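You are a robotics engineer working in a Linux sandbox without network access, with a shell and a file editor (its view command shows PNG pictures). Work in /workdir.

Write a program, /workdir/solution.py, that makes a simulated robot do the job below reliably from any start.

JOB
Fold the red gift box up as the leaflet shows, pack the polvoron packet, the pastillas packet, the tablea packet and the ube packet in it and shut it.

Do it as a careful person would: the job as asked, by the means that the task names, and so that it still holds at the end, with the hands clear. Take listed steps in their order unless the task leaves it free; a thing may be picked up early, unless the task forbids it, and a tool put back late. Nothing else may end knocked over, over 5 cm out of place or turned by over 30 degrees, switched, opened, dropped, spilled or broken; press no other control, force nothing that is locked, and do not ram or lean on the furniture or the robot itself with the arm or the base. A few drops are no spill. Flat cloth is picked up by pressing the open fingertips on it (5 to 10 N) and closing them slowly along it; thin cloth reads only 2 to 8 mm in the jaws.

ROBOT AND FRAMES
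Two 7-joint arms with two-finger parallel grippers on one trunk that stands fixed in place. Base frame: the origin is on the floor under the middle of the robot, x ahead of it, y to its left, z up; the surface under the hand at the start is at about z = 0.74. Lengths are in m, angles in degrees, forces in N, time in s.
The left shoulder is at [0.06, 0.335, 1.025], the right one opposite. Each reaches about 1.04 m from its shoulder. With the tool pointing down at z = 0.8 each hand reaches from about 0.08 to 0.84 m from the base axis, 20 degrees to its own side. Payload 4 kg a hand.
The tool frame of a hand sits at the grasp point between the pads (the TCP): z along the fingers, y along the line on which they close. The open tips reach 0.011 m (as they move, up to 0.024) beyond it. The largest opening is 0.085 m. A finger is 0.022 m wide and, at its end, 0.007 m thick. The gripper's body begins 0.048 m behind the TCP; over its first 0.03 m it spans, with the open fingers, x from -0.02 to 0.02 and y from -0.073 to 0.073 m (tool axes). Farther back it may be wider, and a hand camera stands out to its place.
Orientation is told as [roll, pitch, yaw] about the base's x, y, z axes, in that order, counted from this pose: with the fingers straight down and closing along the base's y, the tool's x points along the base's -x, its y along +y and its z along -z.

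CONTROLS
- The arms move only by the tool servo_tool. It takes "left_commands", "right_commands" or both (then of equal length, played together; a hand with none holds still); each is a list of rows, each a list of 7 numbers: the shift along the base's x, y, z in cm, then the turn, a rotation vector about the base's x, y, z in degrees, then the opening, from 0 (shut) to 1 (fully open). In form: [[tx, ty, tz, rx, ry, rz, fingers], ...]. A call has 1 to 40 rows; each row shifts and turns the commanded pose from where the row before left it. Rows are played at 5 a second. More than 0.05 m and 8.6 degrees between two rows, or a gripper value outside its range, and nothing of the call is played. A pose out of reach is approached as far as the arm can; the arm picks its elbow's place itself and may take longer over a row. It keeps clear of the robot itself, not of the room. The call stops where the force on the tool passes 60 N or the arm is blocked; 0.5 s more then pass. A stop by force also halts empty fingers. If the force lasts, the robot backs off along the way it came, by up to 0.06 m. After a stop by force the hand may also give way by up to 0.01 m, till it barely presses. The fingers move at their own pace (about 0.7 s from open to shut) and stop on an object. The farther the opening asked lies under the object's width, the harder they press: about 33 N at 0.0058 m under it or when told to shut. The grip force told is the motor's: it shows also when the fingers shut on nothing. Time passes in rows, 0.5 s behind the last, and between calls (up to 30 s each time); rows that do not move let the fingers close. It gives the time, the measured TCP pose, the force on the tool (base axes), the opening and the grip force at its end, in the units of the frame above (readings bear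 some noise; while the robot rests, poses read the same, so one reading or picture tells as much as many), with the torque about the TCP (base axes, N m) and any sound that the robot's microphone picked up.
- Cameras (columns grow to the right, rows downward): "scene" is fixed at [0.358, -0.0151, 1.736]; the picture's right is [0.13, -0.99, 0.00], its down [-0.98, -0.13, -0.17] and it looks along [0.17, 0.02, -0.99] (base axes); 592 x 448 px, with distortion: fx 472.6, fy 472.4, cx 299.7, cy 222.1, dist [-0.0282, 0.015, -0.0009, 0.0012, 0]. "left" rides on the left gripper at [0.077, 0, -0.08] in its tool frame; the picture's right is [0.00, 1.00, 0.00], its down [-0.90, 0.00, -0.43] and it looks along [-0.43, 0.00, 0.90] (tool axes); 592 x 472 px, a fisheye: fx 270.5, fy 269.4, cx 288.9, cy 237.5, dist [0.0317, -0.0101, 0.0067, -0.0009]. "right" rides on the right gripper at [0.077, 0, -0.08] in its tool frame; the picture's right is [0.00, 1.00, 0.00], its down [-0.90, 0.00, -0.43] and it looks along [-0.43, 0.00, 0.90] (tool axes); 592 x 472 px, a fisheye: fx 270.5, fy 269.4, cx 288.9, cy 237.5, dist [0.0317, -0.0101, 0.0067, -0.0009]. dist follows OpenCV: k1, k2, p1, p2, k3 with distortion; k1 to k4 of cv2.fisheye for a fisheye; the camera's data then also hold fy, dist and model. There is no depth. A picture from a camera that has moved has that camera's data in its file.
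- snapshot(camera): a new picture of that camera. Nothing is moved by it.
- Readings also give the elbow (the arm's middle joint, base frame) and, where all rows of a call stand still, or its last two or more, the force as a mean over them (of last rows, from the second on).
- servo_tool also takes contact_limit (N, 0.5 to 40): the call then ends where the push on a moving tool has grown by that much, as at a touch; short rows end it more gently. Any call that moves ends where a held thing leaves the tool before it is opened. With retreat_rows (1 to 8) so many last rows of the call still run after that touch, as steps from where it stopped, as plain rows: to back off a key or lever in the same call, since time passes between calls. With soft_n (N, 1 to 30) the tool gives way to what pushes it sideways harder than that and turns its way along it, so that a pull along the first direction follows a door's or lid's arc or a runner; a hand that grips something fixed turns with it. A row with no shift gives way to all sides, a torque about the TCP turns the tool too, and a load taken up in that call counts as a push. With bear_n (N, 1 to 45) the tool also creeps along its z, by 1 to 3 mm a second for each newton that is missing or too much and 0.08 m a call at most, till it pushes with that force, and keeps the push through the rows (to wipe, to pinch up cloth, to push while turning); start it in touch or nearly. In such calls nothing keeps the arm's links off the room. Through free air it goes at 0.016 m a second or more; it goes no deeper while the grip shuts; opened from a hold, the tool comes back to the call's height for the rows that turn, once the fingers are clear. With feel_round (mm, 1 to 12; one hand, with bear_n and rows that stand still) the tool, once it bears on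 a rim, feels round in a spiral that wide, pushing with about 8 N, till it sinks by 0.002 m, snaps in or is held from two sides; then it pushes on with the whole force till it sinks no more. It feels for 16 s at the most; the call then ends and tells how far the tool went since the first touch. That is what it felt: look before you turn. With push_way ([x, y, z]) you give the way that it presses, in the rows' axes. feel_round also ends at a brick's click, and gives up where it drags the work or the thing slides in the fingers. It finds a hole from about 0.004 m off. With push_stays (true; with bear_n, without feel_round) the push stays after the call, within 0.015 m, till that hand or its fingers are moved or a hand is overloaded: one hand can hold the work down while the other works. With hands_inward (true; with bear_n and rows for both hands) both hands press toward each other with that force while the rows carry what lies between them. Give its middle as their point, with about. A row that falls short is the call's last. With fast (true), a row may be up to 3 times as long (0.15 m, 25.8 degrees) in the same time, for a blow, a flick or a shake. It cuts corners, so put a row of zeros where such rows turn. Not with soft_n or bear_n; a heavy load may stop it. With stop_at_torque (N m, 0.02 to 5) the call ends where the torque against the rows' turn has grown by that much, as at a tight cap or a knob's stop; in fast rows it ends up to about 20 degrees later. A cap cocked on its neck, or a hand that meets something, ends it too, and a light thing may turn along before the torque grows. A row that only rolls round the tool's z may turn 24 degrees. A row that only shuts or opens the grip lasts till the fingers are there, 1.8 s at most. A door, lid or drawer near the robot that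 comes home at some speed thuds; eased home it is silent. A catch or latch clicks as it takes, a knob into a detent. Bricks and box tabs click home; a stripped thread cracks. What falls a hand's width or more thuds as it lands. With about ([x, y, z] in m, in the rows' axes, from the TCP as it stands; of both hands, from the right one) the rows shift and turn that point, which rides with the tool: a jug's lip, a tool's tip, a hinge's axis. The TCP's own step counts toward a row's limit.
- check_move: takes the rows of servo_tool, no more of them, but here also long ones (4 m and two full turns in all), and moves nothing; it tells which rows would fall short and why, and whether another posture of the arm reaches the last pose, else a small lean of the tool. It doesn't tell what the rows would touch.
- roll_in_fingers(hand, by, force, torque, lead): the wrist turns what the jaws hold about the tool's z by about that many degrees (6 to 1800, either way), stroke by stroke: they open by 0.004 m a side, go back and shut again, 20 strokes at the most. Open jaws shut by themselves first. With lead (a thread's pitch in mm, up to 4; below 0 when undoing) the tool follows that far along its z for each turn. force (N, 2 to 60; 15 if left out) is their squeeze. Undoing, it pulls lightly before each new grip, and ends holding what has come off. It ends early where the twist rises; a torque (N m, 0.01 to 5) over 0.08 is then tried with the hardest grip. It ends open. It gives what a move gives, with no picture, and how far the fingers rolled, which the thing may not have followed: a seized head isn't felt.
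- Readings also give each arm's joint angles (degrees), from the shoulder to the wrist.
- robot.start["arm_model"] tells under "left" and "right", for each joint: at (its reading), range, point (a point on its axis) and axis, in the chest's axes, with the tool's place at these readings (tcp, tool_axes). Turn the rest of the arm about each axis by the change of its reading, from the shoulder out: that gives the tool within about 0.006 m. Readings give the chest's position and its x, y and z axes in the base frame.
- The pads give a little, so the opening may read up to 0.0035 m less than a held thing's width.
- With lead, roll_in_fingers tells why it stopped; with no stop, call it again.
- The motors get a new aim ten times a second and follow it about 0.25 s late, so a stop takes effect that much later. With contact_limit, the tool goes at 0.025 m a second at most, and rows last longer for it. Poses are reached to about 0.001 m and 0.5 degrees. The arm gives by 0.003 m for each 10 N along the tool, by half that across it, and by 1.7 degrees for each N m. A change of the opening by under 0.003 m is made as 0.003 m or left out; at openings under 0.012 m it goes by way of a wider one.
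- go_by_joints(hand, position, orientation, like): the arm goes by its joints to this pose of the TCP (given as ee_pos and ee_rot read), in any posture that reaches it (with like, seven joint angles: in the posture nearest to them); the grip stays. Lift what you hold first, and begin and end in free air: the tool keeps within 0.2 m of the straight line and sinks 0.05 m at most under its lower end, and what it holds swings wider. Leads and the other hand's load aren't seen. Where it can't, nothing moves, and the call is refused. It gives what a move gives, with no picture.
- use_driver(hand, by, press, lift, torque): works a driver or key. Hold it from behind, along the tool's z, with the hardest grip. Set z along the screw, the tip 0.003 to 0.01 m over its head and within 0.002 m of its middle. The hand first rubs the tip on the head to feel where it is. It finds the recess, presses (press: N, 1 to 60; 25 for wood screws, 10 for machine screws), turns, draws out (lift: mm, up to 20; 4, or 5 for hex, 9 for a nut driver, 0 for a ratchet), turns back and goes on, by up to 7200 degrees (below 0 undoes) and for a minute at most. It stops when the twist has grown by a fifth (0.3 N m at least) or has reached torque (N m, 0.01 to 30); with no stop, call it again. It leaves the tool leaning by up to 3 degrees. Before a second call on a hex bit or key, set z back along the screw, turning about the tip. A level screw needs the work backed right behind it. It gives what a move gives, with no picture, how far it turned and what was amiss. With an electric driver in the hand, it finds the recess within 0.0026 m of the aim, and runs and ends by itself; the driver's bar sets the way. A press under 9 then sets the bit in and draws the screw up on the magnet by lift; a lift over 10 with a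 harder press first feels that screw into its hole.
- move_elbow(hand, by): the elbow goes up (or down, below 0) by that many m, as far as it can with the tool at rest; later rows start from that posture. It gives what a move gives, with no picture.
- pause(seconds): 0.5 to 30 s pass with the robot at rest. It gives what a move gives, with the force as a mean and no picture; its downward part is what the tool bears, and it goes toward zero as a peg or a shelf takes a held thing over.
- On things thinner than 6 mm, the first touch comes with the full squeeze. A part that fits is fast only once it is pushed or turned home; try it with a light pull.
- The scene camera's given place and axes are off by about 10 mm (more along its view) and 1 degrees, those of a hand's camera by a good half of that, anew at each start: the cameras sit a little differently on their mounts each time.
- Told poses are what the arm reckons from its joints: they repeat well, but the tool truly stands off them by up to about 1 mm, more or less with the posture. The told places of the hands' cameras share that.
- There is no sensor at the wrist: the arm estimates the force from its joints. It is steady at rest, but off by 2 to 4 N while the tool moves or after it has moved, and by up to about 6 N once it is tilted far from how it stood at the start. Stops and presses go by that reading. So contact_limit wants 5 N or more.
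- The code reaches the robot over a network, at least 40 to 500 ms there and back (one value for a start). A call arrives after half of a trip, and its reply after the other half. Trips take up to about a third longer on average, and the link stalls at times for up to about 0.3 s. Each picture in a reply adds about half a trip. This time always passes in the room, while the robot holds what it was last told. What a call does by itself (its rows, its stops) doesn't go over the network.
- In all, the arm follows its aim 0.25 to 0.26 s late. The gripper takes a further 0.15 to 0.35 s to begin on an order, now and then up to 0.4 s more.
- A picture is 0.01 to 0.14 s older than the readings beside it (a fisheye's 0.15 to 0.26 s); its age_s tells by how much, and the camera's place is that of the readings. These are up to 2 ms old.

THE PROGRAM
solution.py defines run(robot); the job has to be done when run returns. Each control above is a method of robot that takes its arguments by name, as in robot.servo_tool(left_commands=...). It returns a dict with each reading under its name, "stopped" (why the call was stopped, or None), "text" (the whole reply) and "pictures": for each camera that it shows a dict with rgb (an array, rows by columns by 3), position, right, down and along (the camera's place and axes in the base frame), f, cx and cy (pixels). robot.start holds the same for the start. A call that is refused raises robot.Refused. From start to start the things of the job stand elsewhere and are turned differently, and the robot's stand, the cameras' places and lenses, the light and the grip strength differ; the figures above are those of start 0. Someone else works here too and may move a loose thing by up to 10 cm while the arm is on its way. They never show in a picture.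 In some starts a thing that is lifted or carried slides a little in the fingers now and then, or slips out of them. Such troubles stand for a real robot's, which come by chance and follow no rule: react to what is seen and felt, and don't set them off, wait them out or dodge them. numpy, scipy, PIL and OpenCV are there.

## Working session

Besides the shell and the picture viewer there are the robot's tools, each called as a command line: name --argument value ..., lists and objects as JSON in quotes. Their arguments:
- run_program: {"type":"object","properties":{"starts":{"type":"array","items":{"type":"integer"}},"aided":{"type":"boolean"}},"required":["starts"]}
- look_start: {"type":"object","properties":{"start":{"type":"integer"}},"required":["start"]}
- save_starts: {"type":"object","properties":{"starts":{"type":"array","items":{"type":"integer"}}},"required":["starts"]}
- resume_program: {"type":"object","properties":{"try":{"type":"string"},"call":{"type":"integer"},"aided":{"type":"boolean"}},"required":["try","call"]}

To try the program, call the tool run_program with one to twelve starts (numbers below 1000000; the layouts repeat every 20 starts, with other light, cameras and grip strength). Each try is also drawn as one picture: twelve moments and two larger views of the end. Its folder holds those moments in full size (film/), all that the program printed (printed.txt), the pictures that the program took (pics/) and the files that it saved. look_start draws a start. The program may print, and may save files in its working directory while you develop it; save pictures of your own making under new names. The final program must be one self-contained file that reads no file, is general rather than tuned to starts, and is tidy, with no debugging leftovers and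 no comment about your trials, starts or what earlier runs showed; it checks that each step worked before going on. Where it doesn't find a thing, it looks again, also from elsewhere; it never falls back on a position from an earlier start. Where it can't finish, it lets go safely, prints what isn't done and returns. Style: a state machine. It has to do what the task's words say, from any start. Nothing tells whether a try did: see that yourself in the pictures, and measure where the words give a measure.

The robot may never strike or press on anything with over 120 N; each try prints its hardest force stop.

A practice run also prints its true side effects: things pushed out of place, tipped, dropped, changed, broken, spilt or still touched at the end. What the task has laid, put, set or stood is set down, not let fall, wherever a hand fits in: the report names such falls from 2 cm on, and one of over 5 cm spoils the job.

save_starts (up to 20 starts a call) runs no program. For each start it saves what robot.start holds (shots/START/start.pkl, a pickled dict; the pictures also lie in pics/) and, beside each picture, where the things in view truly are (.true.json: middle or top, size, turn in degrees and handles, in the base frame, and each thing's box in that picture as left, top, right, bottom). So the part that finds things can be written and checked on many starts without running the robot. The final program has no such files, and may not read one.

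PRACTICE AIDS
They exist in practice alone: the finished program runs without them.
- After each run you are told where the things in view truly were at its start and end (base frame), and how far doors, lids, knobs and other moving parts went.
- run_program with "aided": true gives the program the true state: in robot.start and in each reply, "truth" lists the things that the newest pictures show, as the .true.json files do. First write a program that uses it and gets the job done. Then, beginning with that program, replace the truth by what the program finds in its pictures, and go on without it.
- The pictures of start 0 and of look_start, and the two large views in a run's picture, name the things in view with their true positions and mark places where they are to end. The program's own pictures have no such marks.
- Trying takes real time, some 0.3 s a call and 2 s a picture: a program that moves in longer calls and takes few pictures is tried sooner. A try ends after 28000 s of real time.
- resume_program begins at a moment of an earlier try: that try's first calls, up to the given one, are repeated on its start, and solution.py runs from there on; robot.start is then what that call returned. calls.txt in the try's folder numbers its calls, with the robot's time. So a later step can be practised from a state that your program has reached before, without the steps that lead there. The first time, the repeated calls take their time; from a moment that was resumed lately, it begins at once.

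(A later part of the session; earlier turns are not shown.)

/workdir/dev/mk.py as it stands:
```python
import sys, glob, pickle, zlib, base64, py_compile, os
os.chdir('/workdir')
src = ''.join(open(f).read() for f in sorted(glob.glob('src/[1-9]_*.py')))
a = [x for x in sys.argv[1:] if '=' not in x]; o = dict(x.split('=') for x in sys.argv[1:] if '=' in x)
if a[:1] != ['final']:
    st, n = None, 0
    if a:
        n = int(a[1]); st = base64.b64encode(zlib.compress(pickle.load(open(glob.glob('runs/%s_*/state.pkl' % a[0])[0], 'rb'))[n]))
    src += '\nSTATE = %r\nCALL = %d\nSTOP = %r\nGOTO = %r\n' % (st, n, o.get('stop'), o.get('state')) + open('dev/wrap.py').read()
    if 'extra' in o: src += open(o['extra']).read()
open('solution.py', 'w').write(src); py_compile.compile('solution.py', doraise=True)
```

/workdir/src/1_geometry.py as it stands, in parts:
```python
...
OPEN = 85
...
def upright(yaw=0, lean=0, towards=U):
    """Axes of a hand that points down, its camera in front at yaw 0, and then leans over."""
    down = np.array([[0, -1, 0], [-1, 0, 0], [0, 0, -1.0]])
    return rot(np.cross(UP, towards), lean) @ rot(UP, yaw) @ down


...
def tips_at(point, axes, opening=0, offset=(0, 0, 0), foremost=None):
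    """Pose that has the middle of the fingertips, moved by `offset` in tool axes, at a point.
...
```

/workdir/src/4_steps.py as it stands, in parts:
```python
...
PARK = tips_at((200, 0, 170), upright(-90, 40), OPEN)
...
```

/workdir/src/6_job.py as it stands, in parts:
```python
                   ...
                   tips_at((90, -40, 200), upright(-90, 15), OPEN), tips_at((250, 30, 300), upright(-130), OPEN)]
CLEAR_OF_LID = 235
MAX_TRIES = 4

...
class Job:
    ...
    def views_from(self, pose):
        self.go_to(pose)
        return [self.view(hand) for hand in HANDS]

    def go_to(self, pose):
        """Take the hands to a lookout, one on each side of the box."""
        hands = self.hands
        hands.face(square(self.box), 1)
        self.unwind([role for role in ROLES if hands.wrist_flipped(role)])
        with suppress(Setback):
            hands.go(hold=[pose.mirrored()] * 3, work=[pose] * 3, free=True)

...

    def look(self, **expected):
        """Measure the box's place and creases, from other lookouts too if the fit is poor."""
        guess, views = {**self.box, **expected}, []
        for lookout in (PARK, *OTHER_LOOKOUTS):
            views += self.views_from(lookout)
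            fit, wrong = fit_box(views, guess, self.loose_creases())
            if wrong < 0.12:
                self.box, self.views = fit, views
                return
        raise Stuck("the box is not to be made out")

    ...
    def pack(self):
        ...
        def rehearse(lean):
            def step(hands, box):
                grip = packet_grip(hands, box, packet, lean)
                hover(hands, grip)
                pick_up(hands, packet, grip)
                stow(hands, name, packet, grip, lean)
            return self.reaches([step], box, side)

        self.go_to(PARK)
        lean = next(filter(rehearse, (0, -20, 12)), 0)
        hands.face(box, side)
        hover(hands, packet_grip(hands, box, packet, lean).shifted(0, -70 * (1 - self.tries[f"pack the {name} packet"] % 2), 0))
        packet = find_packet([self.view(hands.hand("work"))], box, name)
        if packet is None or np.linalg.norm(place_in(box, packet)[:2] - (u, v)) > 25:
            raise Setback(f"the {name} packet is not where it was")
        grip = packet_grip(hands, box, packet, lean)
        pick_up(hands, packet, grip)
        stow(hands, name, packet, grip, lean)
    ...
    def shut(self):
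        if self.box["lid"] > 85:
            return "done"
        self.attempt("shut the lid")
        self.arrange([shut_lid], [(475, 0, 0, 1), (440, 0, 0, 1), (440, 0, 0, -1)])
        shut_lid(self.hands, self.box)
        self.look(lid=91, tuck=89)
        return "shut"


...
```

```bash
cd /workdir && cat runs/044_start1/log.txt | cut -c1-170 | head -150
```

```text
== 183 pack (491 0 -1.6)  Lid -13
find polvoron None 
184 go_to:1057  L(-260 -10 230) F(1 -0 -1) w85 j95,18,66,64 R(260 -10 231) F(-1 1 0) w85 j96,17,65,64 box(-2 -2 -1) LBE 90 LFE 90 LI 92 LR 87 LW 90 RI 93 RR 86 RW 90 
find polvoron (436 301 -12) uv(-299 -63) (62, 40, 22) err(1.7 0.5 -4)
187 go_to:1057  L(-207 0 179) F(0 1 -1) w85 j103,-4,46,92 R(207 -0 179) F(1 -2 2) w85 j103,-6,47,93 box(-2 -2 -1) Lid -14 
188 check every row is in reach
189 hover:944  L(299 -64 121) F(-1 -0 1) w85 j114,25,45,73 box(2 -2 1)  
find polvoron (434 299 -8) uv(-297 -65) (62, 40, 22) err(-0.3 -0.6 -0)
191 pick_up:949  L(297 -64 67) F(0 0 -1) w64 j118,30,35,64 box(2 -2 1)  
192 pick_up:950  L(298 -65 32) F(1 0 -1) w64 j119,34,29,61 box(2 -2 1)  
193 pick_up:952  L(298 -65 32) F(1 0 0) w40 j119,34,29,61 box(2 -2 1)  
194 stow:969  L(36 1 106) F(-0 1 -2) w40 j86,23,56,39 box(2 -2 1) B 89 F 90 pol(37 0 86 y-92 t0) 
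195 stow:971  L(35 -1 35) F(-0 -0 1) w40 j89,27,47,36 box(2 -2 1) pol(36 -1 15 y-91 t0) 
196 stow:977  L(35 -1 65) F(-0 -0 -1) w47 j88,26,50,37 box(2 -2 1)  
197 push_back:988  L(35 -35 57) F(0 2 1) w19 j94,46,55,107 box(2 -2 1)  
198 push_back:989  L(35 -35 33) F(1 0 1) w19 j95,48,52,107 box(2 -2 1)  
199 push_back:991  L(36 -2 33) F(1 1 -1) w19 j89,47,55,112 box(2 1 -0) pol(36 33 15 y-92 t0) 
200 stow:980  L(36 -3 123) F(1 0 0) w19 j85,42,66,116 box(2 1 -0)  
201 go_to:1057  L(-208 1 178) F(-0 1 -2) w85 j103,-2,46,89 R(207 -0 178) F(1 -2 2) w85 j104,-7,46,94 box(-2 1 -2)  
fit wrong 0.035
== 203 pack (494 -0 -1.8) err(1.7 -2.1 0.2) Lid -13/-14
find polvoron (525 47 5) uv(-48 30) (62, 40, 22) err(0.3 12.0 7)
== 203 pack (494 -0 -1.8) err(1.7 -2.1 0.2) Lid -13/-14
find pastillas None 
204 go_to:1057  L(-260 -11 232) F(-0 -0 -0) w85 j95,19,66,63 R(260 -9 231) F(1 0 1) w85 j95,17,66,65 box(-2 -2 -2) RBE 90 
find pastillas (600 322 -5) uv(-325 96) (60, 36, 20) err(0.9 0.9 0)
207 go_to:1057  L(-207 0 178) F(-1 2 -2) w85 j103,-3,46,90 R(207 0 179) F(1 -2 1) w85 j103,-7,47,94 box(-2 -2 -2)  
208 check every row is in reach
209 hover:944  L(325 96 122) F(-1 -0 -1) w85 j81,26,61,75 box(2 -2 -0)  
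find pastillas (598 322 -5) uv(-325 94) (60, 36, 20) err(-1.4 0.7 0)
211 pick_up:949  L(326 94 68) F(0 0 -0) w60 j84,28,54,73 box(2 -2 -0)  
212 pick_up:950  L(324 94 31) F(2 -1 -0) w60 j86,31,50,70 box(2 -2 -0)  
213 pick_up:952  L(324 94 32) F(2 -1 -0) w36 j86,31,50,70 box(2 -2 -0)  
214 stow:969  L(235 -9 63) F(-1 1 -2) w0 j105,29,42,55 box(2 -2 -0) pas(284 -10 11 y-94 t0) stopped in row 12 (left hand): the held thing left the tool; the commanded pos
215 stow:969  L(-35 -0 106) F(-0 1 -2) w0 j75,24,62,35 box(2 -2 -0)  
== SETBACK the packet is not in the fingers
216 let_go:1102  L(-35 -0 228) F(-0 2 -0) w25 j65,20,78,38 box(2 -2 -0)  
217 let_go:1102  R(-252 8 283) F(-0 1 2) w85 j92,-10,66,93 box(2 -2 -0)  
218 go_to:1057  L(-208 -0 178) F(-0 2 -2) w85 j103,-2,46,90 R(207 -0 179) F(1 -1 2) w85 j103,-7,47,94 box(-2 -2 -2)  
fit wrong 0.034
== 220 pack (494 -0 -1.9) err(1.6 -2.1 0.1) Lid -13/-14
find pastillas (494 283 -3) uv(-283 -9) (60, 36, 20) err(1.2 -0.8 1)
221 go_to:1057  L(-207 1 178) F(-0 2 -1) w85 j103,-2,46,89 R(208 0 178) F(0 -1 3) w85 j103,-7,46,95 box(-2 -2 -2)  
222 check every row is in reach
223 hover:944  L(283 -80 122) F(-0 1 1) w85 j116,24,43,62 box(2 -2 -0) RFE 90 
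find pastillas (494 283 -3) uv(-283 -9) (60, 36, 20) err(0.6 -0.5 1)
225 pick_up:949  L(284 -9 67) F(0 1 0) w60 j105,29,43,61 box(2 -2 -0) pas(234 -18 11 y-94 t0) 
226 pick_up:950  L(284 -10 32) F(1 1 1) w60 j108,32,36,58 box(2 -2 -0) pas(190 -26 11 y-94 t0) 
227 pick_up:952  L(284 -10 32) F(1 0 1) w0 j108,32,36,58 box(2 -2 -0)  
== SETBACK the packet is not in the fingers
228 let_go:1102  L(284 -10 152) F(1 0 1) w25 j102,22,54,66 box(2 -2 -0)  
229 let_go:1102  R(-252 8 282) F(-1 -1 2) w85 j93,-10,65,93 box(2 -2 -0)  
230 go_to:1057  L(-207 0 178) F(1 1 -0) w85 j103,-3,46,90 R(207 1 178) F(0 -2 4) w85 j103,-7,46,94 box(-2 -2 -2)  
fit wrong 0.034
== 232 pack (494 -0 -1.9) err(1.6 -2.2 0.1) Lid -13/-14
find pastillas (476 190 -5) uv(-190 -23) (60, 36, 20) err(2.4 -1.0 -1)
233 go_to:1057  L(-207 -0 178) F(0 1 -1) w85 j103,-3,46,90 R(207 0 178) F(-0 -1 2) w85 j103,-7,47,94 box(-2 -2 -2)  
234 check every row is in reach
235 hover:944  L(190 -23 122) F(0 1 -0) w85 j103,23,49,55 box(2 -2 -0)  
find pastillas (474 191 -6) uv(-190 -26) (60, 36, 20) err(-0.3 -0.5 -2)
237 pick_up:949  L(190 -26 67) F(1 0 0) w60 j106,27,41,53 box(2 -2 -0)  
238 pick_up:950  L(190 -26 32) F(1 0 0) w60 j107,30,36,50 box(2 -2 -0)  
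239 pick_up:952  L(190 -26 32) F(1 0 1) w36 j107,30,36,50 box(2 -2 -0) pas(191 -27 11 y-96 t0) 
240 stow:969  L(-35 -0 106) F(1 2 -0) w36 j76,23,61,35 box(2 -2 -0) pas(-34 0 85 y-92 t0) 
241 stow:971  L(-35 -0 35) F(0 0 -0) w36 j79,27,53,33 box(2 -2 -0) pas(-34 -1 14 y-92 t0) 
242 stow:977  L(-35 0 65) F(-1 -0 -1) w43 j78,26,56,34 box(2 -2 -0)  
243 push_back:988  L(-35 -32 57) F(0 1 -0) w19 j84,45,59,107 box(2 -2 -0)  
244 push_back:989  L(-35 -33 34) F(-0 2 0) w19 j85,46,57,106 box(2 -2 -0)  
245 push_back:991  L(-35 2 33) F(0 1 0) w19 j78,46,60,111 box(2 -1 -0) pas(-34 35 14 y-92 t0) 
246 stow:980  L(-35 2 124) F(1 0 -2) w19 j74,41,70,114 box(2 -1 -0)  
247 go_to:1057  L(-207 -0 179) F(0 2 -2) w85 j103,-2,46,89 R(207 -0 179) F(-0 -1 2) w85 j103,-7,47,94 box(-2 -1 -2)  
fit wrong 0.035
== 249 pack (494 -0 -1.7) err(1.3 -2.2 0.3) Lid -13/-14
find pastillas (529 -27 4) uv(25 35) (60, 36, 20) err(0.8 8.4 6)
== 249 pack (494 -0 -1.7) err(1.3 -2.2 0.3) Lid -13/-14
find tablea (447 -299 3) uv(300 -39) (52, 36, 24) err(-2.4 -1.6 -1)
250 go_to:1057  L(-207 -1 179) F(0 1 -2) w85 j103,-2,46,89 R(208 -0 179) F(-0 -2 3) w85 j103,-7,46,94 box(-2 -1 -2)  
251 check every row is in reach
252 hover:944  R(299 -39 122) F(2 1 1) w85 j112,21,44,68 box(-2 -1 -0)  
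find tablea (448 -299 3) uv(300 -37) (52, 36, 24) err(-0.9 -1.6 -1)
254 pick_up:949  R(299 -37 67) F(1 0 -0) w60 j115,26,36,63 box(-2 -1 -0)  
255 pick_up:950  R(300 -37 32) F(1 0 2) w60 j116,30,30,60 box(-2 -1 -0)  
256 pick_up:952  R(300 -37 32) F(1 0 3) w36 j116,30,30,60 box(-2 -1 -0)  
257 stow:969  R(230 -10 64) F(1 -1 1) w0 j107,37,44,92 box(-2 -1 -0) tab(260 -10 13 y-61 t0) stopped in row 11 (right hand): the held thing left the tool; the commanded p
258 stow:969  R(-27 -19 107) F(-2 -2 2) w0 j79,40,65,109 box(-2 -1 -0)  
== SETBACK the packet is not in the fingers
259 let_go:1102  R(-27 -19 227) F(-1 0 1) w25 j69,34,80,114 box(-2 -1 -0)  
260 let_go:1102  L(-252 -7 283) F(-1 1 -2) w85 j92,-5,65,88 box(-2 -1 -0)  
261 go_to:1057  L(-207 -0 178) F(-1 2 -1) w85 j103,-2,46,89 R(207 0 179) F(0 -1 3) w85 j103,-6,47,93 box(-2 -1 -2)  
fit wrong 0.034
== 263 pack (494 -0 -1.8) err(1.2 -2.2 0.2) Lid -13/-14
find tablea (475 -261 28) uv(262 -11) (52, 36, 24) err(-1.2 -1.5 -1)
264 go_to:1057  L(-207 -0 178) F(-1 2 -1) w85 j102,-2,47,89 R(208 -0 179) F(1 -0 2) w85 j103,-6,47,93 box(-2 -1 -2)  
265 check every row is in reach
266 hover:944  R(261 -81 122) F(-0 0 2) w85 j119,26,42,80 box(-2 -1 -0)  
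find tablea (477 -262 30) uv(262 -9) (52, 36, 24) err(1.4 -1.5 1)
268 pick_up:949  R(262 -9 66) F(-1 1 1) w60 j108,33,42,80 box(-2 -1 -0)  
269 pick_up:950  R(262 -9 33) F(0 -0 2) w60 j110,37,36,77 box(-2 -1 -0)  
270 pick_up:952  R(262 -9 33) F(-0 0 2) w36 j110,37,36,77 box(-2 -1 -0)  
271 stow:969  R(-27 -18 108) F(1 0 0) w36 j79,40,66,109 box(-2 -1 -0) tab(-28 -20 88 y-2 t0) 
272 stow:971  R(-27 -15 36) F(1 0 3) w36 j82,44,57,106 box(-2 -1 -0) tab(-28 -17 16 y-2 t0) 
273 stow:977  R(-27 -16 65) F(0 1 1) w43 j81,42,60,108 box(-2 -1 -0)  
274 stow:980  R(-27 -16 155) F(1 1 2) w43 j76,38,71,111 box(-2 -1 -0)  
275 go_to:1057  L(-207 -0 178) F(-1 2 -2) w85 j103,-2,46,89 R(207 -1 179) F(1 -2 2) w85 j103,-3,46,91 box(-2 -1 -2)  
fit wrong 0.035
== 277 pack (494 -0 -1.7) err(1.4 -2.1 0.3) Lid -13/-14
find tablea (480 28 -90) uv(-28 -15) (52, 24, 36) err(1.9 -0.2 2)
== 277 pack (494 -0 -1.7) err(1.4 -2.1 0.3) Lid -13/-14
find ube (560 -274 -25) uv(272 74) (64, 32, 18) err(-0.2 -1.3 -0)
278 go_to:1057  L(-207 -0 178) F(-1 2 -2) w85 j103,-2,46,89 R(206 -0 179) F(1 -1 1) w85 j103,-3,46,91 box(-2 -1 -2)  
279 check every row is in reach
280 hover:944  R(273 74 122) F(0 0 2) w85 j89,18,55,44 box(-2 -1 -0)  
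find ube (559 -275 -24) uv(272 73) (64, 32, 18) err(-0.5 -1.8 1)
282 pick_up:949  R(272 73 67) F(0 -2 2) w56 j93,21,46,42 box(-2 -1 -0)  
283 pick_up:950  R(273 73 33) F(0 0 2) w56 j93,22,44,42 box(-2 -1 -0)  
284 pick_up:952  R(273 73 33) F(0 0 3) w32 j93,22,44,42 box(-2 -1 -0)  
285 stow:969  R(27 -21 108) F(0 1 0) w32 j88,42,62,109 box(-2 -1 -0) ube(27 -23 85 y-2 t1) 
286 stow:971  R(27 -16 36) F(0 -0 4) w32 j90,47,55,106 box(-2 -1 -0) ube(26 -17 13 y-2 t0) stopped in row 4 (right hand): the force on the tool changed by as much as was 
287 stow:977  R(27 -15 67) F(1 2 -1) w39 j88,45,59,108 box(-2 -1 -0)  
288 stow:980  R(27 -15 156) F(-1 0 1) w39 j83,38,69,113 box(-2 -1 -0)  
289 go_to:1057  L(-207 0 178) F(-1 2 -2) w85 j103,-2,46,89 R(208 1 178) F(-1 -0 2) w85 j103,-3,46,91 box(-2 -1 -2)  
fit wrong 0.031
== 291 pack (495 -0 -1.7) err(1.6 -2.0 0.3) Lid -13/-14
find ube (479 -30 -92) uv(31 -15) (64, 32, 18) err(2.1 -4.4 0)
== 291 pack (495 -0 -1.7) err(1.6 -2.0 0.3) Lid -13/-14
== 291 flaps (495 -0 -1.7) err(1.6 -2.0 0.3) Lid -13/-14
292 let_go:1102  R(253 0 282) F(-1 -2 3) w85 j92,-7,65,90 box(-2 -1 -2)  
293 let_go:1102  L(-252 0 283) F(-0 2 -2) w85 j92,-5,65,88 box(-2 -1 -2)  
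== 293 end (495 -0 -1.7) err(1.6 -2.0 0.3) Lid -13/-14
mount [ 1.71  1.15 -0.35 -0.   -0.32 -0.2   5.11 -1.05 -7.12  0.21  0.25  0.11] z 739.4
```

```bash
cd /workdir && python3 - <<'E'
s=open('/workdir/src/6_job.py').read()
s=s.replace('''CLEAR_OF_LID = 235
''','''LEVEL_WITH_LID = tips_at((190, 0, 55), upright(-90, 70), OPEN)
CLEAR_OF_LID = 235
''')
s=s.replace('''    def look(self, **expected):''','''    def look(self, *also, **expected):''')
s=s.replace('''        guess, views = {**self.box, **expected}, []
''','''        guess = {**self.box, **expected}
        views = [view for lookout in also for view in self.views_from(lookout)]
''')
s=s.replace("self.look(lid=91, tuck=89)","self.go_to(PARK)\n        self.look(LEVEL_WITH_LID, lid=91, tuck=89)")
open('/workdir/src/6_job.py','w').write(s)
E
python3 dev/mk.py; cat > dev/sum.sh <<'E'
#!/bin/bash
# usage: sum.sh RUNNUMBER...
for r in "$@"; do for d in /workdir/runs/${r}_*; do echo "#### $d"; grep -E '^==|REFUSED|short by|stopped in|^mount' $d/log.txt | grep -v 'left the tool' | grep -v 'as much as was' | uniq | cut -c1-${W:-170}; done; done
E
chmod +x dev/sum.sh
```

```text
(no output)
```

run_program --starts '[0,2,3]' --aided true

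```text
start 0: the program ran to its end; ended at 902 s after 390 calls; force stops 2, the hardest at 60 N; side effects: none; picture: runs/045_start0/film.png
truly, at the start (base frame, m): red gift box middle [0.475, -0.033, 0.741], turned -65.0 degrees; polvoron packet middle [0.429, 0.309, 0.751], turned -70.0 degrees; red gift box inside top [0.478, -0.031, 0.743], turned -65.0 degrees; pastillas packet middle [0.553, 0.264, 0.75], turned -67.0 degrees; tablea packet middle [0.425, -0.326, 0.752], turned -103.0 degrees; ube packet middle [0.588, -0.296, 0.749], turned -91.0 degrees; red gift box left back ear middle [0.505, 0.11, 0.741], turned to 0.0 degrees (shut 90.0, open 0.0); red gift box left lid wing middle [0.592, 0.14, 0.741], turned to 0.0 degrees (shut 90.0, open 0.0); red gift box left wall top middle [0.406, 0.112, 0.741], turned to 0.0 degrees (shut 90.0, open 0.0); red gift box left outer wall middle [0.421, 0.08, 0.741], turned to -0.0 degrees (shut 90.0, open 0.0); red gift box right front ear middle [0.444, -0.176, 0.741], turned to -0.0 degrees (shut 90.0, open 0.0); red gift box right inner wall middle [0.558, -0.208, 0.741], turned to 0.0 degrees (shut 90.0, open 0.0); red gift box left inner wall middle [0.391, 0.143, 0.741], turned to 0.0 degrees (shut 90.0, open 0.0); red gift box right wall top middle [0.543, -0.177, 0.741], turned to 0.0 degrees (shut 90.0, open 0.0); red gift box back wall middle [0.557, 0.006, 0.741], turned to -0.0 degrees (shut 90.0, open 0.0); red gift box right outer wall middle [0.528, -0.146, 0.741], turned to -0.0 degrees (shut 90.0, open 0.0)
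truly, at the end (base frame, m): red gift box middle [0.475, 0.006, 0.741], turned -95.0 degrees; polvoron packet middle [0.429, 0.309, 0.751], turned -70.0 degrees; red gift box inside top [0.479, 0.006, 0.743], turned -95.0 degrees; pastillas packet middle [0.553, 0.264, 0.75], turned -67.0 degrees; tablea packet middle [0.425, -0.326, 0.752], turned -103.0 degrees; ube packet middle [0.588, -0.296, 0.749], turned -91.0 degrees; red gift box right lid wing middle [0.569, -0.108, 0.853], turned to -0.9 degrees (shut 90.0, open 0.0); red gift box right inner wall middle [0.461, -0.148, 0.794], turned to 16.2 degrees (shut 90.0, open 0.0); red gift box left inner wall middle [0.488, 0.143, 0.798], turned to 58.0 degrees (shut 90.0, open 0.0); red gift box left lid wing middle [0.588, 0.102, 0.853], turned to -0.9 degrees (shut 90.0, open 0.0); red gift box left wall top middle [0.489, 0.158, 0.769], turned to 41.4 degrees (shut 90.0, open 0.0); red gift box right wall top middle [0.461, -0.149, 0.76], turned to 61.6 degrees (shut 90.0, open 0.0); red gift box left front ear middle [0.434, 0.102, 0.78], turned to 85.4 degrees (shut 90.0, open 0.0); red gift box right back ear middle [0.508, -0.092, 0.777], turned to 79.4 degrees (shut 90.0, open 0.0); red gift box left back ear middle [0.525, 0.096, 0.777], turned to 80.9 degrees (shut 90.0, open 0.0); red gift box tuck flap middle [0.621, -0.007, 0.926], turned to -0.0 degrees (shut 90.0, open 0.0)
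truly, parts that move: red gift box left back ear turns from 90 (shut) to 0 (open) degrees: 0 at the start, -11.8 to 157.5 on the way, 80.9 at the end; red gift box left lid wing turns from 90 (shut) to 0 (open) degrees: 0 at the start, -1.6 to 0.6 on the way, -0.9 at the end; red gift box left wall top turns from 90 (shut) to 0 (open) degrees: 0 at the start, 0 to 96 on the way, 41.4 at the end; red gift box left outer wall turns from 90 (shut) to 0 (open) degrees: -0 at the start, -0 to 90.2 on the way, 22.7 at the end; red gift box right front ear turns from 90 (shut) to 0 (open) degrees: -0 at the start, -0 to 162.4 on the way, 83.3 at the end; red gift box right inner wall turns from 90 (shut) to 0 (open) degrees: 0 at the start, -15.1 to 111.4 on the way, 16.2 at the end; red gift box left inner wall turns from 90 (shut) to 0 (open) degrees: 0 at the start, 0 to 111.1 on the way, 58 at the end; red gift box right wall top turns from 90 (shut) to 0 (open) degrees: 0 at the start, -0.1 to 126.4 on the way, 61.6 at the end
sides: stopped in row 9 (right hand): the force on the tool passed its limit at 60 N (the readings are from after the stop); the commanded pose is now the measured one
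sides: stopped in row 9 (right hand): the force on the tool passed its limit at 60 N (the readings are from after the stop); the commanded pose is now the measured one
Not finished: could not lock the left side; stopped at the step 'sides'.

start 2: the program ran to its end; ended at 610 s after 296 calls; force stops 0; side effects: none; picture: runs/045_start2/film.png
truly, at the start (base frame, m): red gift box middle [0.382, -0.087, 0.741], turned -74.0 degrees; polvoron packet middle [0.343, 0.259, 0.751], turned -89.0 degrees; red gift box inside top [0.386, -0.086, 0.743], turned -74.0 degrees; pastillas packet middle [0.509, 0.231, 0.75], turned -82.0 degrees; tablea packet middle [0.372, -0.383, 0.752], turned -97.0 degrees; ube packet middle [0.46, -0.382, 0.749], turned -99.0 degrees; red gift box right inner wall middle [0.434, -0.274, 0.741], turned to 0.0 degrees (shut 90.0, open 0.0); red gift box right wall top middle [0.425, -0.241, 0.741], turned to 0.0 degrees (shut 90.0, open 0.0); red gift box left back ear middle [0.436, 0.049, 0.741], turned to 0.0 degrees (shut 90.0, open 0.0); red gift box right outer wall middle [0.415, -0.207, 0.741], turned to -0.0 degrees (shut 90.0, open 0.0); red gift box left lid wing middle [0.527, 0.063, 0.741], turned to 0.0 degrees (shut 90.0, open 0.0); red gift box right back ear middle [0.499, -0.175, 0.741], turned to 0.0 degrees (shut 90.0, open 0.0); red gift box left wall top middle [0.339, 0.067, 0.741], turned to 0.0 degrees (shut 90.0, open 0.0); red gift box left inner wall middle [0.33, 0.1, 0.741], turned to 0.0 degrees (shut 90.0, open 0.0); red gift box left outer wall middle [0.348, 0.034, 0.741], turned to -0.0 degrees (shut 90.0, open 0.0); red gift box right front ear middle [0.327, -0.223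, 0.741], turned to -0.0 degrees (shut 90.0, open 0.0)
truly, at the end (base frame, m): red gift box middle [0.491, -0.033, 0.741], turned -89.0 degrees; polvoron packet middle [0.343, 0.259, 0.751], turned -89.0 degrees; red gift box inside top [0.495, -0.033, 0.743], turned -89.0 degrees; pastillas packet middle [0.509, 0.231, 0.75], turned -82.0 degrees; tablea packet middle [0.372, -0.383, 0.752], turned -97.0 degrees; ube packet middle [0.46, -0.382, 0.749], turned -99.0 degrees; red gift box left lid wing middle [0.596, 0.075, 0.851], turned to -0.7 degrees (shut 90.0, open 0.0); red gift box right lid wing middle [0.601, -0.136, 0.851], turned to -0.9 degrees (shut 90.0, open 0.0); red gift box right inner wall middle [0.494, -0.181, 0.783], turned to 77.0 degrees (shut 90.0, open 0.0); red gift box right wall top middle [0.495, -0.192, 0.753], turned to 30.8 degrees (shut 90.0, open 0.0); red gift box left inner wall middle [0.486, 0.161, 0.744], turned to 0.6 degrees (shut 90.0, open 0.0); red gift box right front ear middle [0.446, -0.127, 0.78], turned to 84.0 degrees (shut 90.0, open 0.0); red gift box right back ear middle [0.536, -0.127, 0.778], turned to 78.9 degrees (shut 90.0, open 0.0); red gift box left back ear middle [0.531, 0.062, 0.778], turned to 81.0 degrees (shut 90.0, open 0.0); red gift box left wall top middle [0.487, 0.127, 0.742], turned to 0.5 degrees (shut 90.0, open 0.0); red gift box left front ear middle [0.441, 0.059, 0.78], turned to 83.2 degrees (shut 90.0, open 0.0)
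truly, parts that move: red gift box right inner wall turns from 90 (shut) to 0 (open) degrees: 0 at the start, 0 to 131.7 on the way, 77 at the end; red gift box right wall top turns from 90 (shut) to 0 (open) degrees: 0 at the start, 0 to 58 on the way, 30.8 at the end; red gift box left back ear turns from 90 (shut) to 0 (open) degrees: 0 at the start, -12.9 to 159.3 on the way, 81 at the end; red gift box right outer wall turns from 90 (shut) to 0 (open) degrees: -0 at the start, -0 to 90.4 on the way, 8.1 at the end; red gift box left lid wing turns from 90 (shut) to 0 (open) degrees: 0 at the start, -0.9 to 0.5 on the way, -0.7 at the end; red gift box right back ear turns from 90 (shut) to 0 (open) degrees: 0 at the start, -33 to 155.2 on the way, 78.9 at the end; red gift box left wall top turns from 90 (shut) to 0 (open) degrees: 0 at the start, 0 to 7.4 on the way, 0.5 at the end; red gift box left inner wall turns from 90 (shut) to 0 (open) degrees: 0 at the start, 0 to 1.2 on the way, 0.6 at the end
Not finished: could not lock the right side; stopped at the step 'sides'.

start 3: the program ran to its end; ended at 623 s after 268 calls; force stops 0; side effects: none; picture: runs/045_start3/film.png
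truly, at the start (base frame, m): red gift box middle [0.386, -0.012, 0.741], turned -121.0 degrees; polvoron packet middle [0.41, 0.255, 0.751], turned -90.0 degrees; red gift box inside top [0.39, -0.014, 0.743], turned -121.0 degrees; pastillas packet middle [0.546, 0.291, 0.75], turned -97.0 degrees; tablea packet middle [0.408, -0.313, 0.752], turned -86.0 degrees; ube packet middle [0.559, -0.287, 0.749], turned -85.0 degrees; red gift box right lid wing middle [0.487, -0.194, 0.741], turned to 0.0 degrees (shut 90.0, open 0.0); red gift box right back ear middle [0.403, -0.157, 0.741], turned to 0.0 degrees (shut 90.0, open 0.0); red gift box lid middle [0.54, -0.104, 0.741], turned to -0.0 degrees (shut 90.0, open 0.0); red gift box tuck flap middle [0.614, -0.147, 0.741], turned to -0.0 degrees (shut 90.0, open 0.0); red gift box left wall top middle [0.468, 0.126, 0.741], turned to 0.0 degrees (shut 90.0, open 0.0); red gift box left outer wall middle [0.45, 0.096, 0.741], turned to -0.0 degrees (shut 90.0, open 0.0); red gift box left inner wall middle [0.486, 0.155, 0.741], turned to 0.0 degrees (shut 90.0, open 0.0); red gift box left front ear middle [0.369, 0.134, 0.741], turned to -0.0 degrees (shut 90.0, open 0.0); red gift box back wall middle [0.464, -0.058, 0.741], turned to -0.0 degrees (shut 90.0, open 0.0); red gift box right wall top middle [0.304, -0.149, 0.741], turned to 0.0 degrees (shut 90.0, open 0.0)
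truly, at the end (base frame, m): red gift box middle [0.481, -0.002, 0.741], turned -90.0 degrees; polvoron packet middle [0.41, 0.255, 0.751], turned -90.0 degrees; red gift box inside top [0.485, -0.002, 0.743], turned -90.0 degrees; pastillas packet middle [0.546, 0.291, 0.75], turned -97.0 degrees; tablea packet middle [0.408, -0.313, 0.752], turned -86.0 degrees; ube packet middle [0.559, -0.287, 0.749], turned -85.0 degrees; red gift box left lid wing middle [0.584, 0.104, 0.853], turned to -1.1 degrees (shut 90.0, open 0.0); red gift box right lid wing middle [0.585, -0.107, 0.853], turned to -0.1 degrees (shut 90.0, open 0.0); red gift box right inner wall middle [0.482, -0.164, 0.784], turned to -0.5 degrees (shut 90.0, open 0.0); red gift box left inner wall middle [0.481, 0.192, 0.744], turned to 0.6 degrees (shut 90.0, open 0.0); red gift box right wall top middle [0.482, -0.158, 0.75], turned to 76.3 degrees (shut 90.0, open 0.0); red gift box left back ear middle [0.522, 0.091, 0.777], turned to 83.7 degrees (shut 90.0, open 0.0); red gift box left front ear middle [0.434, 0.09, 0.78], turned to 84.7 degrees (shut 90.0, open 0.0); red gift box left wall top middle [0.481, 0.158, 0.742], turned to 0.6 degrees (shut 90.0, open 0.0); red gift box right front ear middle [0.435, -0.094, 0.78], turned to 84.2 degrees (shut 90.0, open 0.0); red gift box right back ear middle [0.523, -0.096, 0.777], turned to 80.7 degrees (shut 90.0, open 0.0)
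truly, parts that move: red gift box right lid wing turns from 90 (shut) to 0 (open) degrees: 0 at the start, -4.1 to 0.1 on the way, -0.1 at the end; red gift box right back ear turns from 90 (shut) to 0 (open) degrees: 0 at the start, -33 to 156.4 on the way, 80.7 at the end; red gift box lid turns from 90 (shut) to 0 (open) degrees: -0 at the start, -42.6 to -0 on the way, -16.8 at the end; red gift box tuck flap turns from 90 (shut) to 0 (open) degrees: -0 at the start, -0 to -0 on the way, -0 at the end; red gift box left wall top turns from 90 (shut) to 0 (open) degrees: 0 at the start, 0 to 7.2 on the way, 0.6 at the end; red gift box left outer wall turns from 90 (shut) to 0 (open) degrees: -0 at the start, -0 to 10.5 on the way, 0.7 at the end; red gift box left inner wall turns from 90 (shut) to 0 (open) degrees: 0 at the start, 0 to 1.2 on the way, 0.6 at the end; red gift box left front ear turns from 90 (shut) to 0 (open) degrees: -0 at the start, -0.1 to 163.7 on the way, 84.7 at the end
Not finished: could not lock the right side; stopped at the step 'sides'.
```

```bash
cd /workdir && dev/sum.sh 045 2>&1 | head -100; ls runs | tail -8
```

```text
#### /workdir/runs/045_start0
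== 0 survey (450 0 0.0)  
== 19 front (474 -33 25.5) err(-0.6 -0.4 0.5) 
== 40 front (479 -31 26.3) err(-0.2 -0.3 0.3) F 63/63
== 40 back (479 -31 26.3) err(-0.2 -0.3 0.3) F 63/63
== 76 back (448 -32 -0.2) err(-0.4 -1.0 -0.2) F 61/60 B 79/75 Lid -22/-17 LBE -13/-12 RBE -7/-4
== 76 ears (448 -32 -0.2) err(-0.4 -1.0 -0.2) F 61/60 B 79/75 Lid -22/-17 LBE -13/-12 RBE -7/-4
== 105 ears (486 -3 -0.4) err(-1.0 -0.7 -0.4) F 62/61 B 69/66 Lid -20/-17 LBE -11/-10 RFE 85/83 RBE 82/79 RWg -4/-1
== 126 ears (486 -3 -0.4) err(-0.5 -0.6 -0.4) F 63/62 B 69/66 Lid -21/-16 LFE 93/85 LBE 83/81 RFE 87/83 RBE 80/79
== 126 sides (486 -3 -0.4) err(-0.5 -0.6 -0.4) F 63/62 B 69/66 Lid -21/-16 LFE 93/85 LBE 83/81 RFE 87/83 RBE 80/79
== 161 sides (483 -4 -0.6) err(-0.2 -1.0 0.4) F 63/63 B 81/76 Lid -23/-16 T 4/-0 LFE 83/85 LBE 83/81 LWg -5/-1 RFE 90/83 RBE 90/79 RW 50/50 RR 90/39 RI 90/65
180 fold_side:823  R(94 4 74) F(7 -1 7) w33 j94,44,58,113 box(-8 -1 1) RBE 83 RI -15 RR 126 RW 36 stops so far: 1, the hardest at 60 N // stopped in row 9 (right hand): t
== SETBACK stopped in row 9 (right hand): the force on the tool passed its limit at 60 N (the readings are from after the stop); the commanded pose is now the measured on
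== 187 sides (481 -0 -0.3) err(-0.7 -0.3 -0.3) F 64/63 B 80/76 Lid -22/-16 LFE 87/85 LBE 84/81 LWg -4/-1 RFE 89/83 RBE 90/79 RW 39/40 RR 90/77 RI -6/7
206 fold_side:823  R(92 2 67) F(-1 -1 2) w38 j94,46,58,112 box(-3 -1 0) LBE 91 LFE 91 RI 21 RR 112 RW 16 stops so far: 2, the hardest at 60 N // stopped in row 9 (right h
== SETBACK stopped in row 9 (right hand): the force on the tool passed its limit at 60 N (the readings are from after the stop); the commanded pose is now the measured on
== 213 sides (480 2 0.2) err(-0.3 -0.0 0.2) F 65/63 B 80/76 Lid -21/-16 LFE 90/85 LBE 83/81 LWg -5/-1 RFE 88/83 RBE 89/79 RW 20/22 RR 90/78 RI -5/7 RWg -5/-1
== 248 sides (479 -8 -0.3) err(2.5 1.3 -0.3) F 60/63 B 83/74 Lid -28/-16 T 6/-0 LFE 45/85 LBE 90/81 LW 49/49 LR 90/39 LI 90/64 RFE 64/83 RBE 89/79 RW -4/14 RR 90/78 RI 17
== 283 sides (476 5 -1.3) err(1.8 -0.2 -0.3) F 59/62 B 81/74 Lid -23/-16 T -5/-0 LFE 44/85 LBE 90/81 LW 21/25 LR 90/46 LI 90/64 LWg -5/-1 RFE 88/83 RBE 90/79 RW 12/13 RR 
== 318 sides (475 6 -2.5) err(-0.3 -0.4 -0.5) F 63/63 B 82/76 Lid -24/-16 LFE 91/85 LBE 90/81 LW 11/18 LR 90/42 LI 7/56 LWg -4/-1 RFE 89/83 RBE 90/79 RW 14/14 RR 90/62 RI
== 353 sides (476 5 -3.8) err(0.7 -0.8 0.2) F 62/63 B 82/76 Lid -24/-16 LFE 91/85 LBE 90/81 LW 18/23 LR 90/42 LI -13/57 LWg -4/-1 RFE 89/83 RBE 89/79 RW 14/14 RR 90/62 RI
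== 388 sides (475 5 -5.3) err(0.3 -0.6 -0.3) F 63/63 B 82/76 Lid -22/-16 LFE 91/85 LBE 90/81 LW 17/23 LR 90/41 LI -22/58 LWg -6/-1 RFE 89/83 RBE 89/79 RW 14/14 RR 90/62 R
== 390 end (475 5 -5.3) err(0.3 -0.6 -0.3) F 63/63 B 82/76 Lid -22/-16 LFE 91/85 LBE 90/81 LW 17/23 LR 90/41 LI -22/58 LWg -6/-1 RFE 89/83 RBE 89/79 RW 14/14 RR 90/62 RI 
mount [ 2.52  3.06  1.71 -0.46 -0.22  0.27 -1.93 -8.26 -0.39  0.76  0.28 -0.26] z 740.4
#### /workdir/runs/045_start2
== 0 survey (450 0 0.0)  
== 19 front (382 -87 15.7) err(0.1 -0.1 -0.3) 
20 check right hand would fall short: row 20, 21, 22, 23 (row 20: joint 4 at its end (1 is at the shoulder); short by 0
== 41 front (382 -87 15.7) err(1.0 -0.3 -0.3) 
42 check right hand would fall short: row 20, 21, 22, 23 (row 20: joint 4 at its end (1 is at the shoulder); short by 0
== 63 front (382 -87 15.6) err(0.1 -0.4 0.6) F 67/66
== 63 back (382 -87 15.6) err(0.1 -0.4 0.6) F 67/66
== 98 back (393 -27 -0.1) err(0.4 -0.8 -0.1) F 63/63 B 76/73 Lid -21/-18 LBE -14/-13 RBE -6/-4
== 98 ears (393 -27 -0.1) err(0.4 -0.8 -0.1) F 63/63 B 76/73 Lid -21/-18 LBE -14/-13 RBE -6/-4
== 127 ears (485 -35 0.7) err(0.4 0.1 -0.3) F 64/64 B 67/66 Lid -18/-17 T -6/-0 LBE -10/-10 RFE 87/84 RBE 81/79 RWg -4/-1
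== 148 ears (486 -35 0.8) err(0.9 -0.1 -0.2) F 65/64 B 61/61 Lid -17/-17 LFE 85/83 LBE 84/81 RFE 87/84 RBE 80/79
== 148 sides (486 -35 0.8) err(0.9 -0.1 -0.2) F 65/64 B 61/61 Lid -17/-17 LFE 85/83 LBE 84/81 RFE 87/84 RBE 80/79
== 183 sides (488 -39 1.4) err(3.6 -1.7 1.4) F 63/66 B 74/74 Lid -20/-17 T 21/-0 LFE 56/83 LBE 85/81 LI 5/1 RFE 52/84 RBE 90/79 RW 52/51 RR 90/31 RI 90/71 RWg 7/-1
== 218 sides (495 -43 4.4) err(8.0 -4.0 2.4) F 57/66 B 78/74 Lid -23/-17 T 25/-0 LFE 55/83 LBE 84/81 LI 11/1 RFE 22/84 RBE 90/79 RW 22/13 RR 90/31 RI 90/78 RWg 10/-1
== 259 sides (492 -30 0.7) err(0.4 -0.4 0.7) F 67/92 B 73/88 Lid -18/-17 T 19/-0 LFE 52/83 LBE 87/81 LI 4/1 RFE 26/84 RBE 89/79 RW 14/11 RR 90/31 RI 90/76 RWg 5/-1
== 294 sides (492 -34 1.6) err(0.7 -0.8 0.6) F 67/66 B 72/74 Lid -17/-17 T 17/-0 LFE 56/83 LBE 88/81 RFE 29/84 RBE 88/79 RW 12/8 RR 90/31 RI 90/77 RWg 4/-1
== 296 end (492 -34 1.6) err(0.7 -0.8 0.6) F 67/66 B 72/74 Lid -17/-17 T 17/-0 LFE 56/83 LBE 88/81 RFE 29/84 RBE 88/79 RW 12/8 RR 90/31 RI 90/77 RWg 4/-1
mount [-4.2   2.15 -4.83  0.94  0.44 -0.17  2.93 -1.87 -3.19 -0.24 -0.26  0.31] z 739.8
#### /workdir/runs/045_start3
== 0 survey (450 0 0.0)  
== 19 front (385 -12 -31.0) err(-0.6 0.2 -0.0) 
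== 40 front (385 -12 -31.0) err(-1.2 -0.8 0.0) F 67/66
== 40 back (385 -12 -31.0) err(-1.2 -0.8 0.0) F 67/66
== 75 back (434 -31 -0.4) err(-1.4 -1.0 -0.4) F 64/63 B 78/76 Lid -20/-18 LBE -12/-12 RBE -7/-4
== 75 ears (434 -31 -0.4) err(-1.4 -1.0 -0.4) F 64/63 B 78/76 Lid -20/-18 LBE -12/-12 RBE -7/-4
== 104 ears (492 -2 -0.8) err(-0.9 -0.5 0.2) F 65/64 B 64/65 Lid -19/-18 T 9/-0 LBE -8/-10 RFE 84/84 RBE 83/81
== 125 ears (492 -3 -1.0) err(-1.4 -1.1 0.0) F 66/65 B 63/64 Lid -18/-18 LFE 86/84 LBE 85/84 RFE 86/84 RBE 84/80
== 125 sides (492 -3 -1.0) err(-1.4 -1.1 0.0) F 66/65 B 63/64 Lid -18/-18 LFE 86/84 LBE 85/84 RFE 86/84 RBE 84/80
== 161 sides (490 -4 -0.1) err(-0.7 0.4 -0.1) F 67/66 B 73/76 Lid -18/-17 T 20/-0 LFE 74/85 LBE 85/84 LWg 5/-1 RFE 47/84 RBE 90/81 RW 50/50 RR 90/38 RI 90/67 RWg 8/-0
== 196 sides (487 -1 0.0) err(-1.3 -0.4 0.0) F 68/66 B 73/76 Lid -16/-17 T 18/-0 LFE 57/85 LBE 86/84 LWg 7/-1 RFE 29/84 RBE 89/81 RW 13/10 RI 90/7 RWg 5/-0
== 231 sides (483 -4 0.1) err(-0.9 -0.6 0.1) F 67/66 B 75/76 Lid -16/-17 T 10/-0 LFE 56/85 LBE 88/84 LI 4/1 RFE 54/84 RBE 89/81 RW 2/5 RI 90/13
== 266 sides (481 -2 0.2) err(0.1 -0.4 0.2) F 67/66 B 75/76 Lid -9/-17 T -20/-0 LFE 57/85 LBE 89/84 LWg -4/-1 RFE 33/84 RBE 89/81 RW 10/4 RR 90/76 RI -15/-0
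== 268 end (481 -2 0.2) err(0.1 -0.4 0.2) F 67/66 B 75/76 Lid -9/-17 T -20/-0 LFE 57/85 LBE 89/84 LWg -4/-1 RFE 33/84 RBE 89/81 RW 10/4 RR 90/76 RI -15/-0
mount [ 1.83  1.93 -9.8   0.13  0.08 -0.1   0.26  6.85  3.76  0.17 -0.01  0.35] z 740.5
040_start1
041_start1
042_start1
043_start1
044_start1
045_start0
045_start2
045_start3
```

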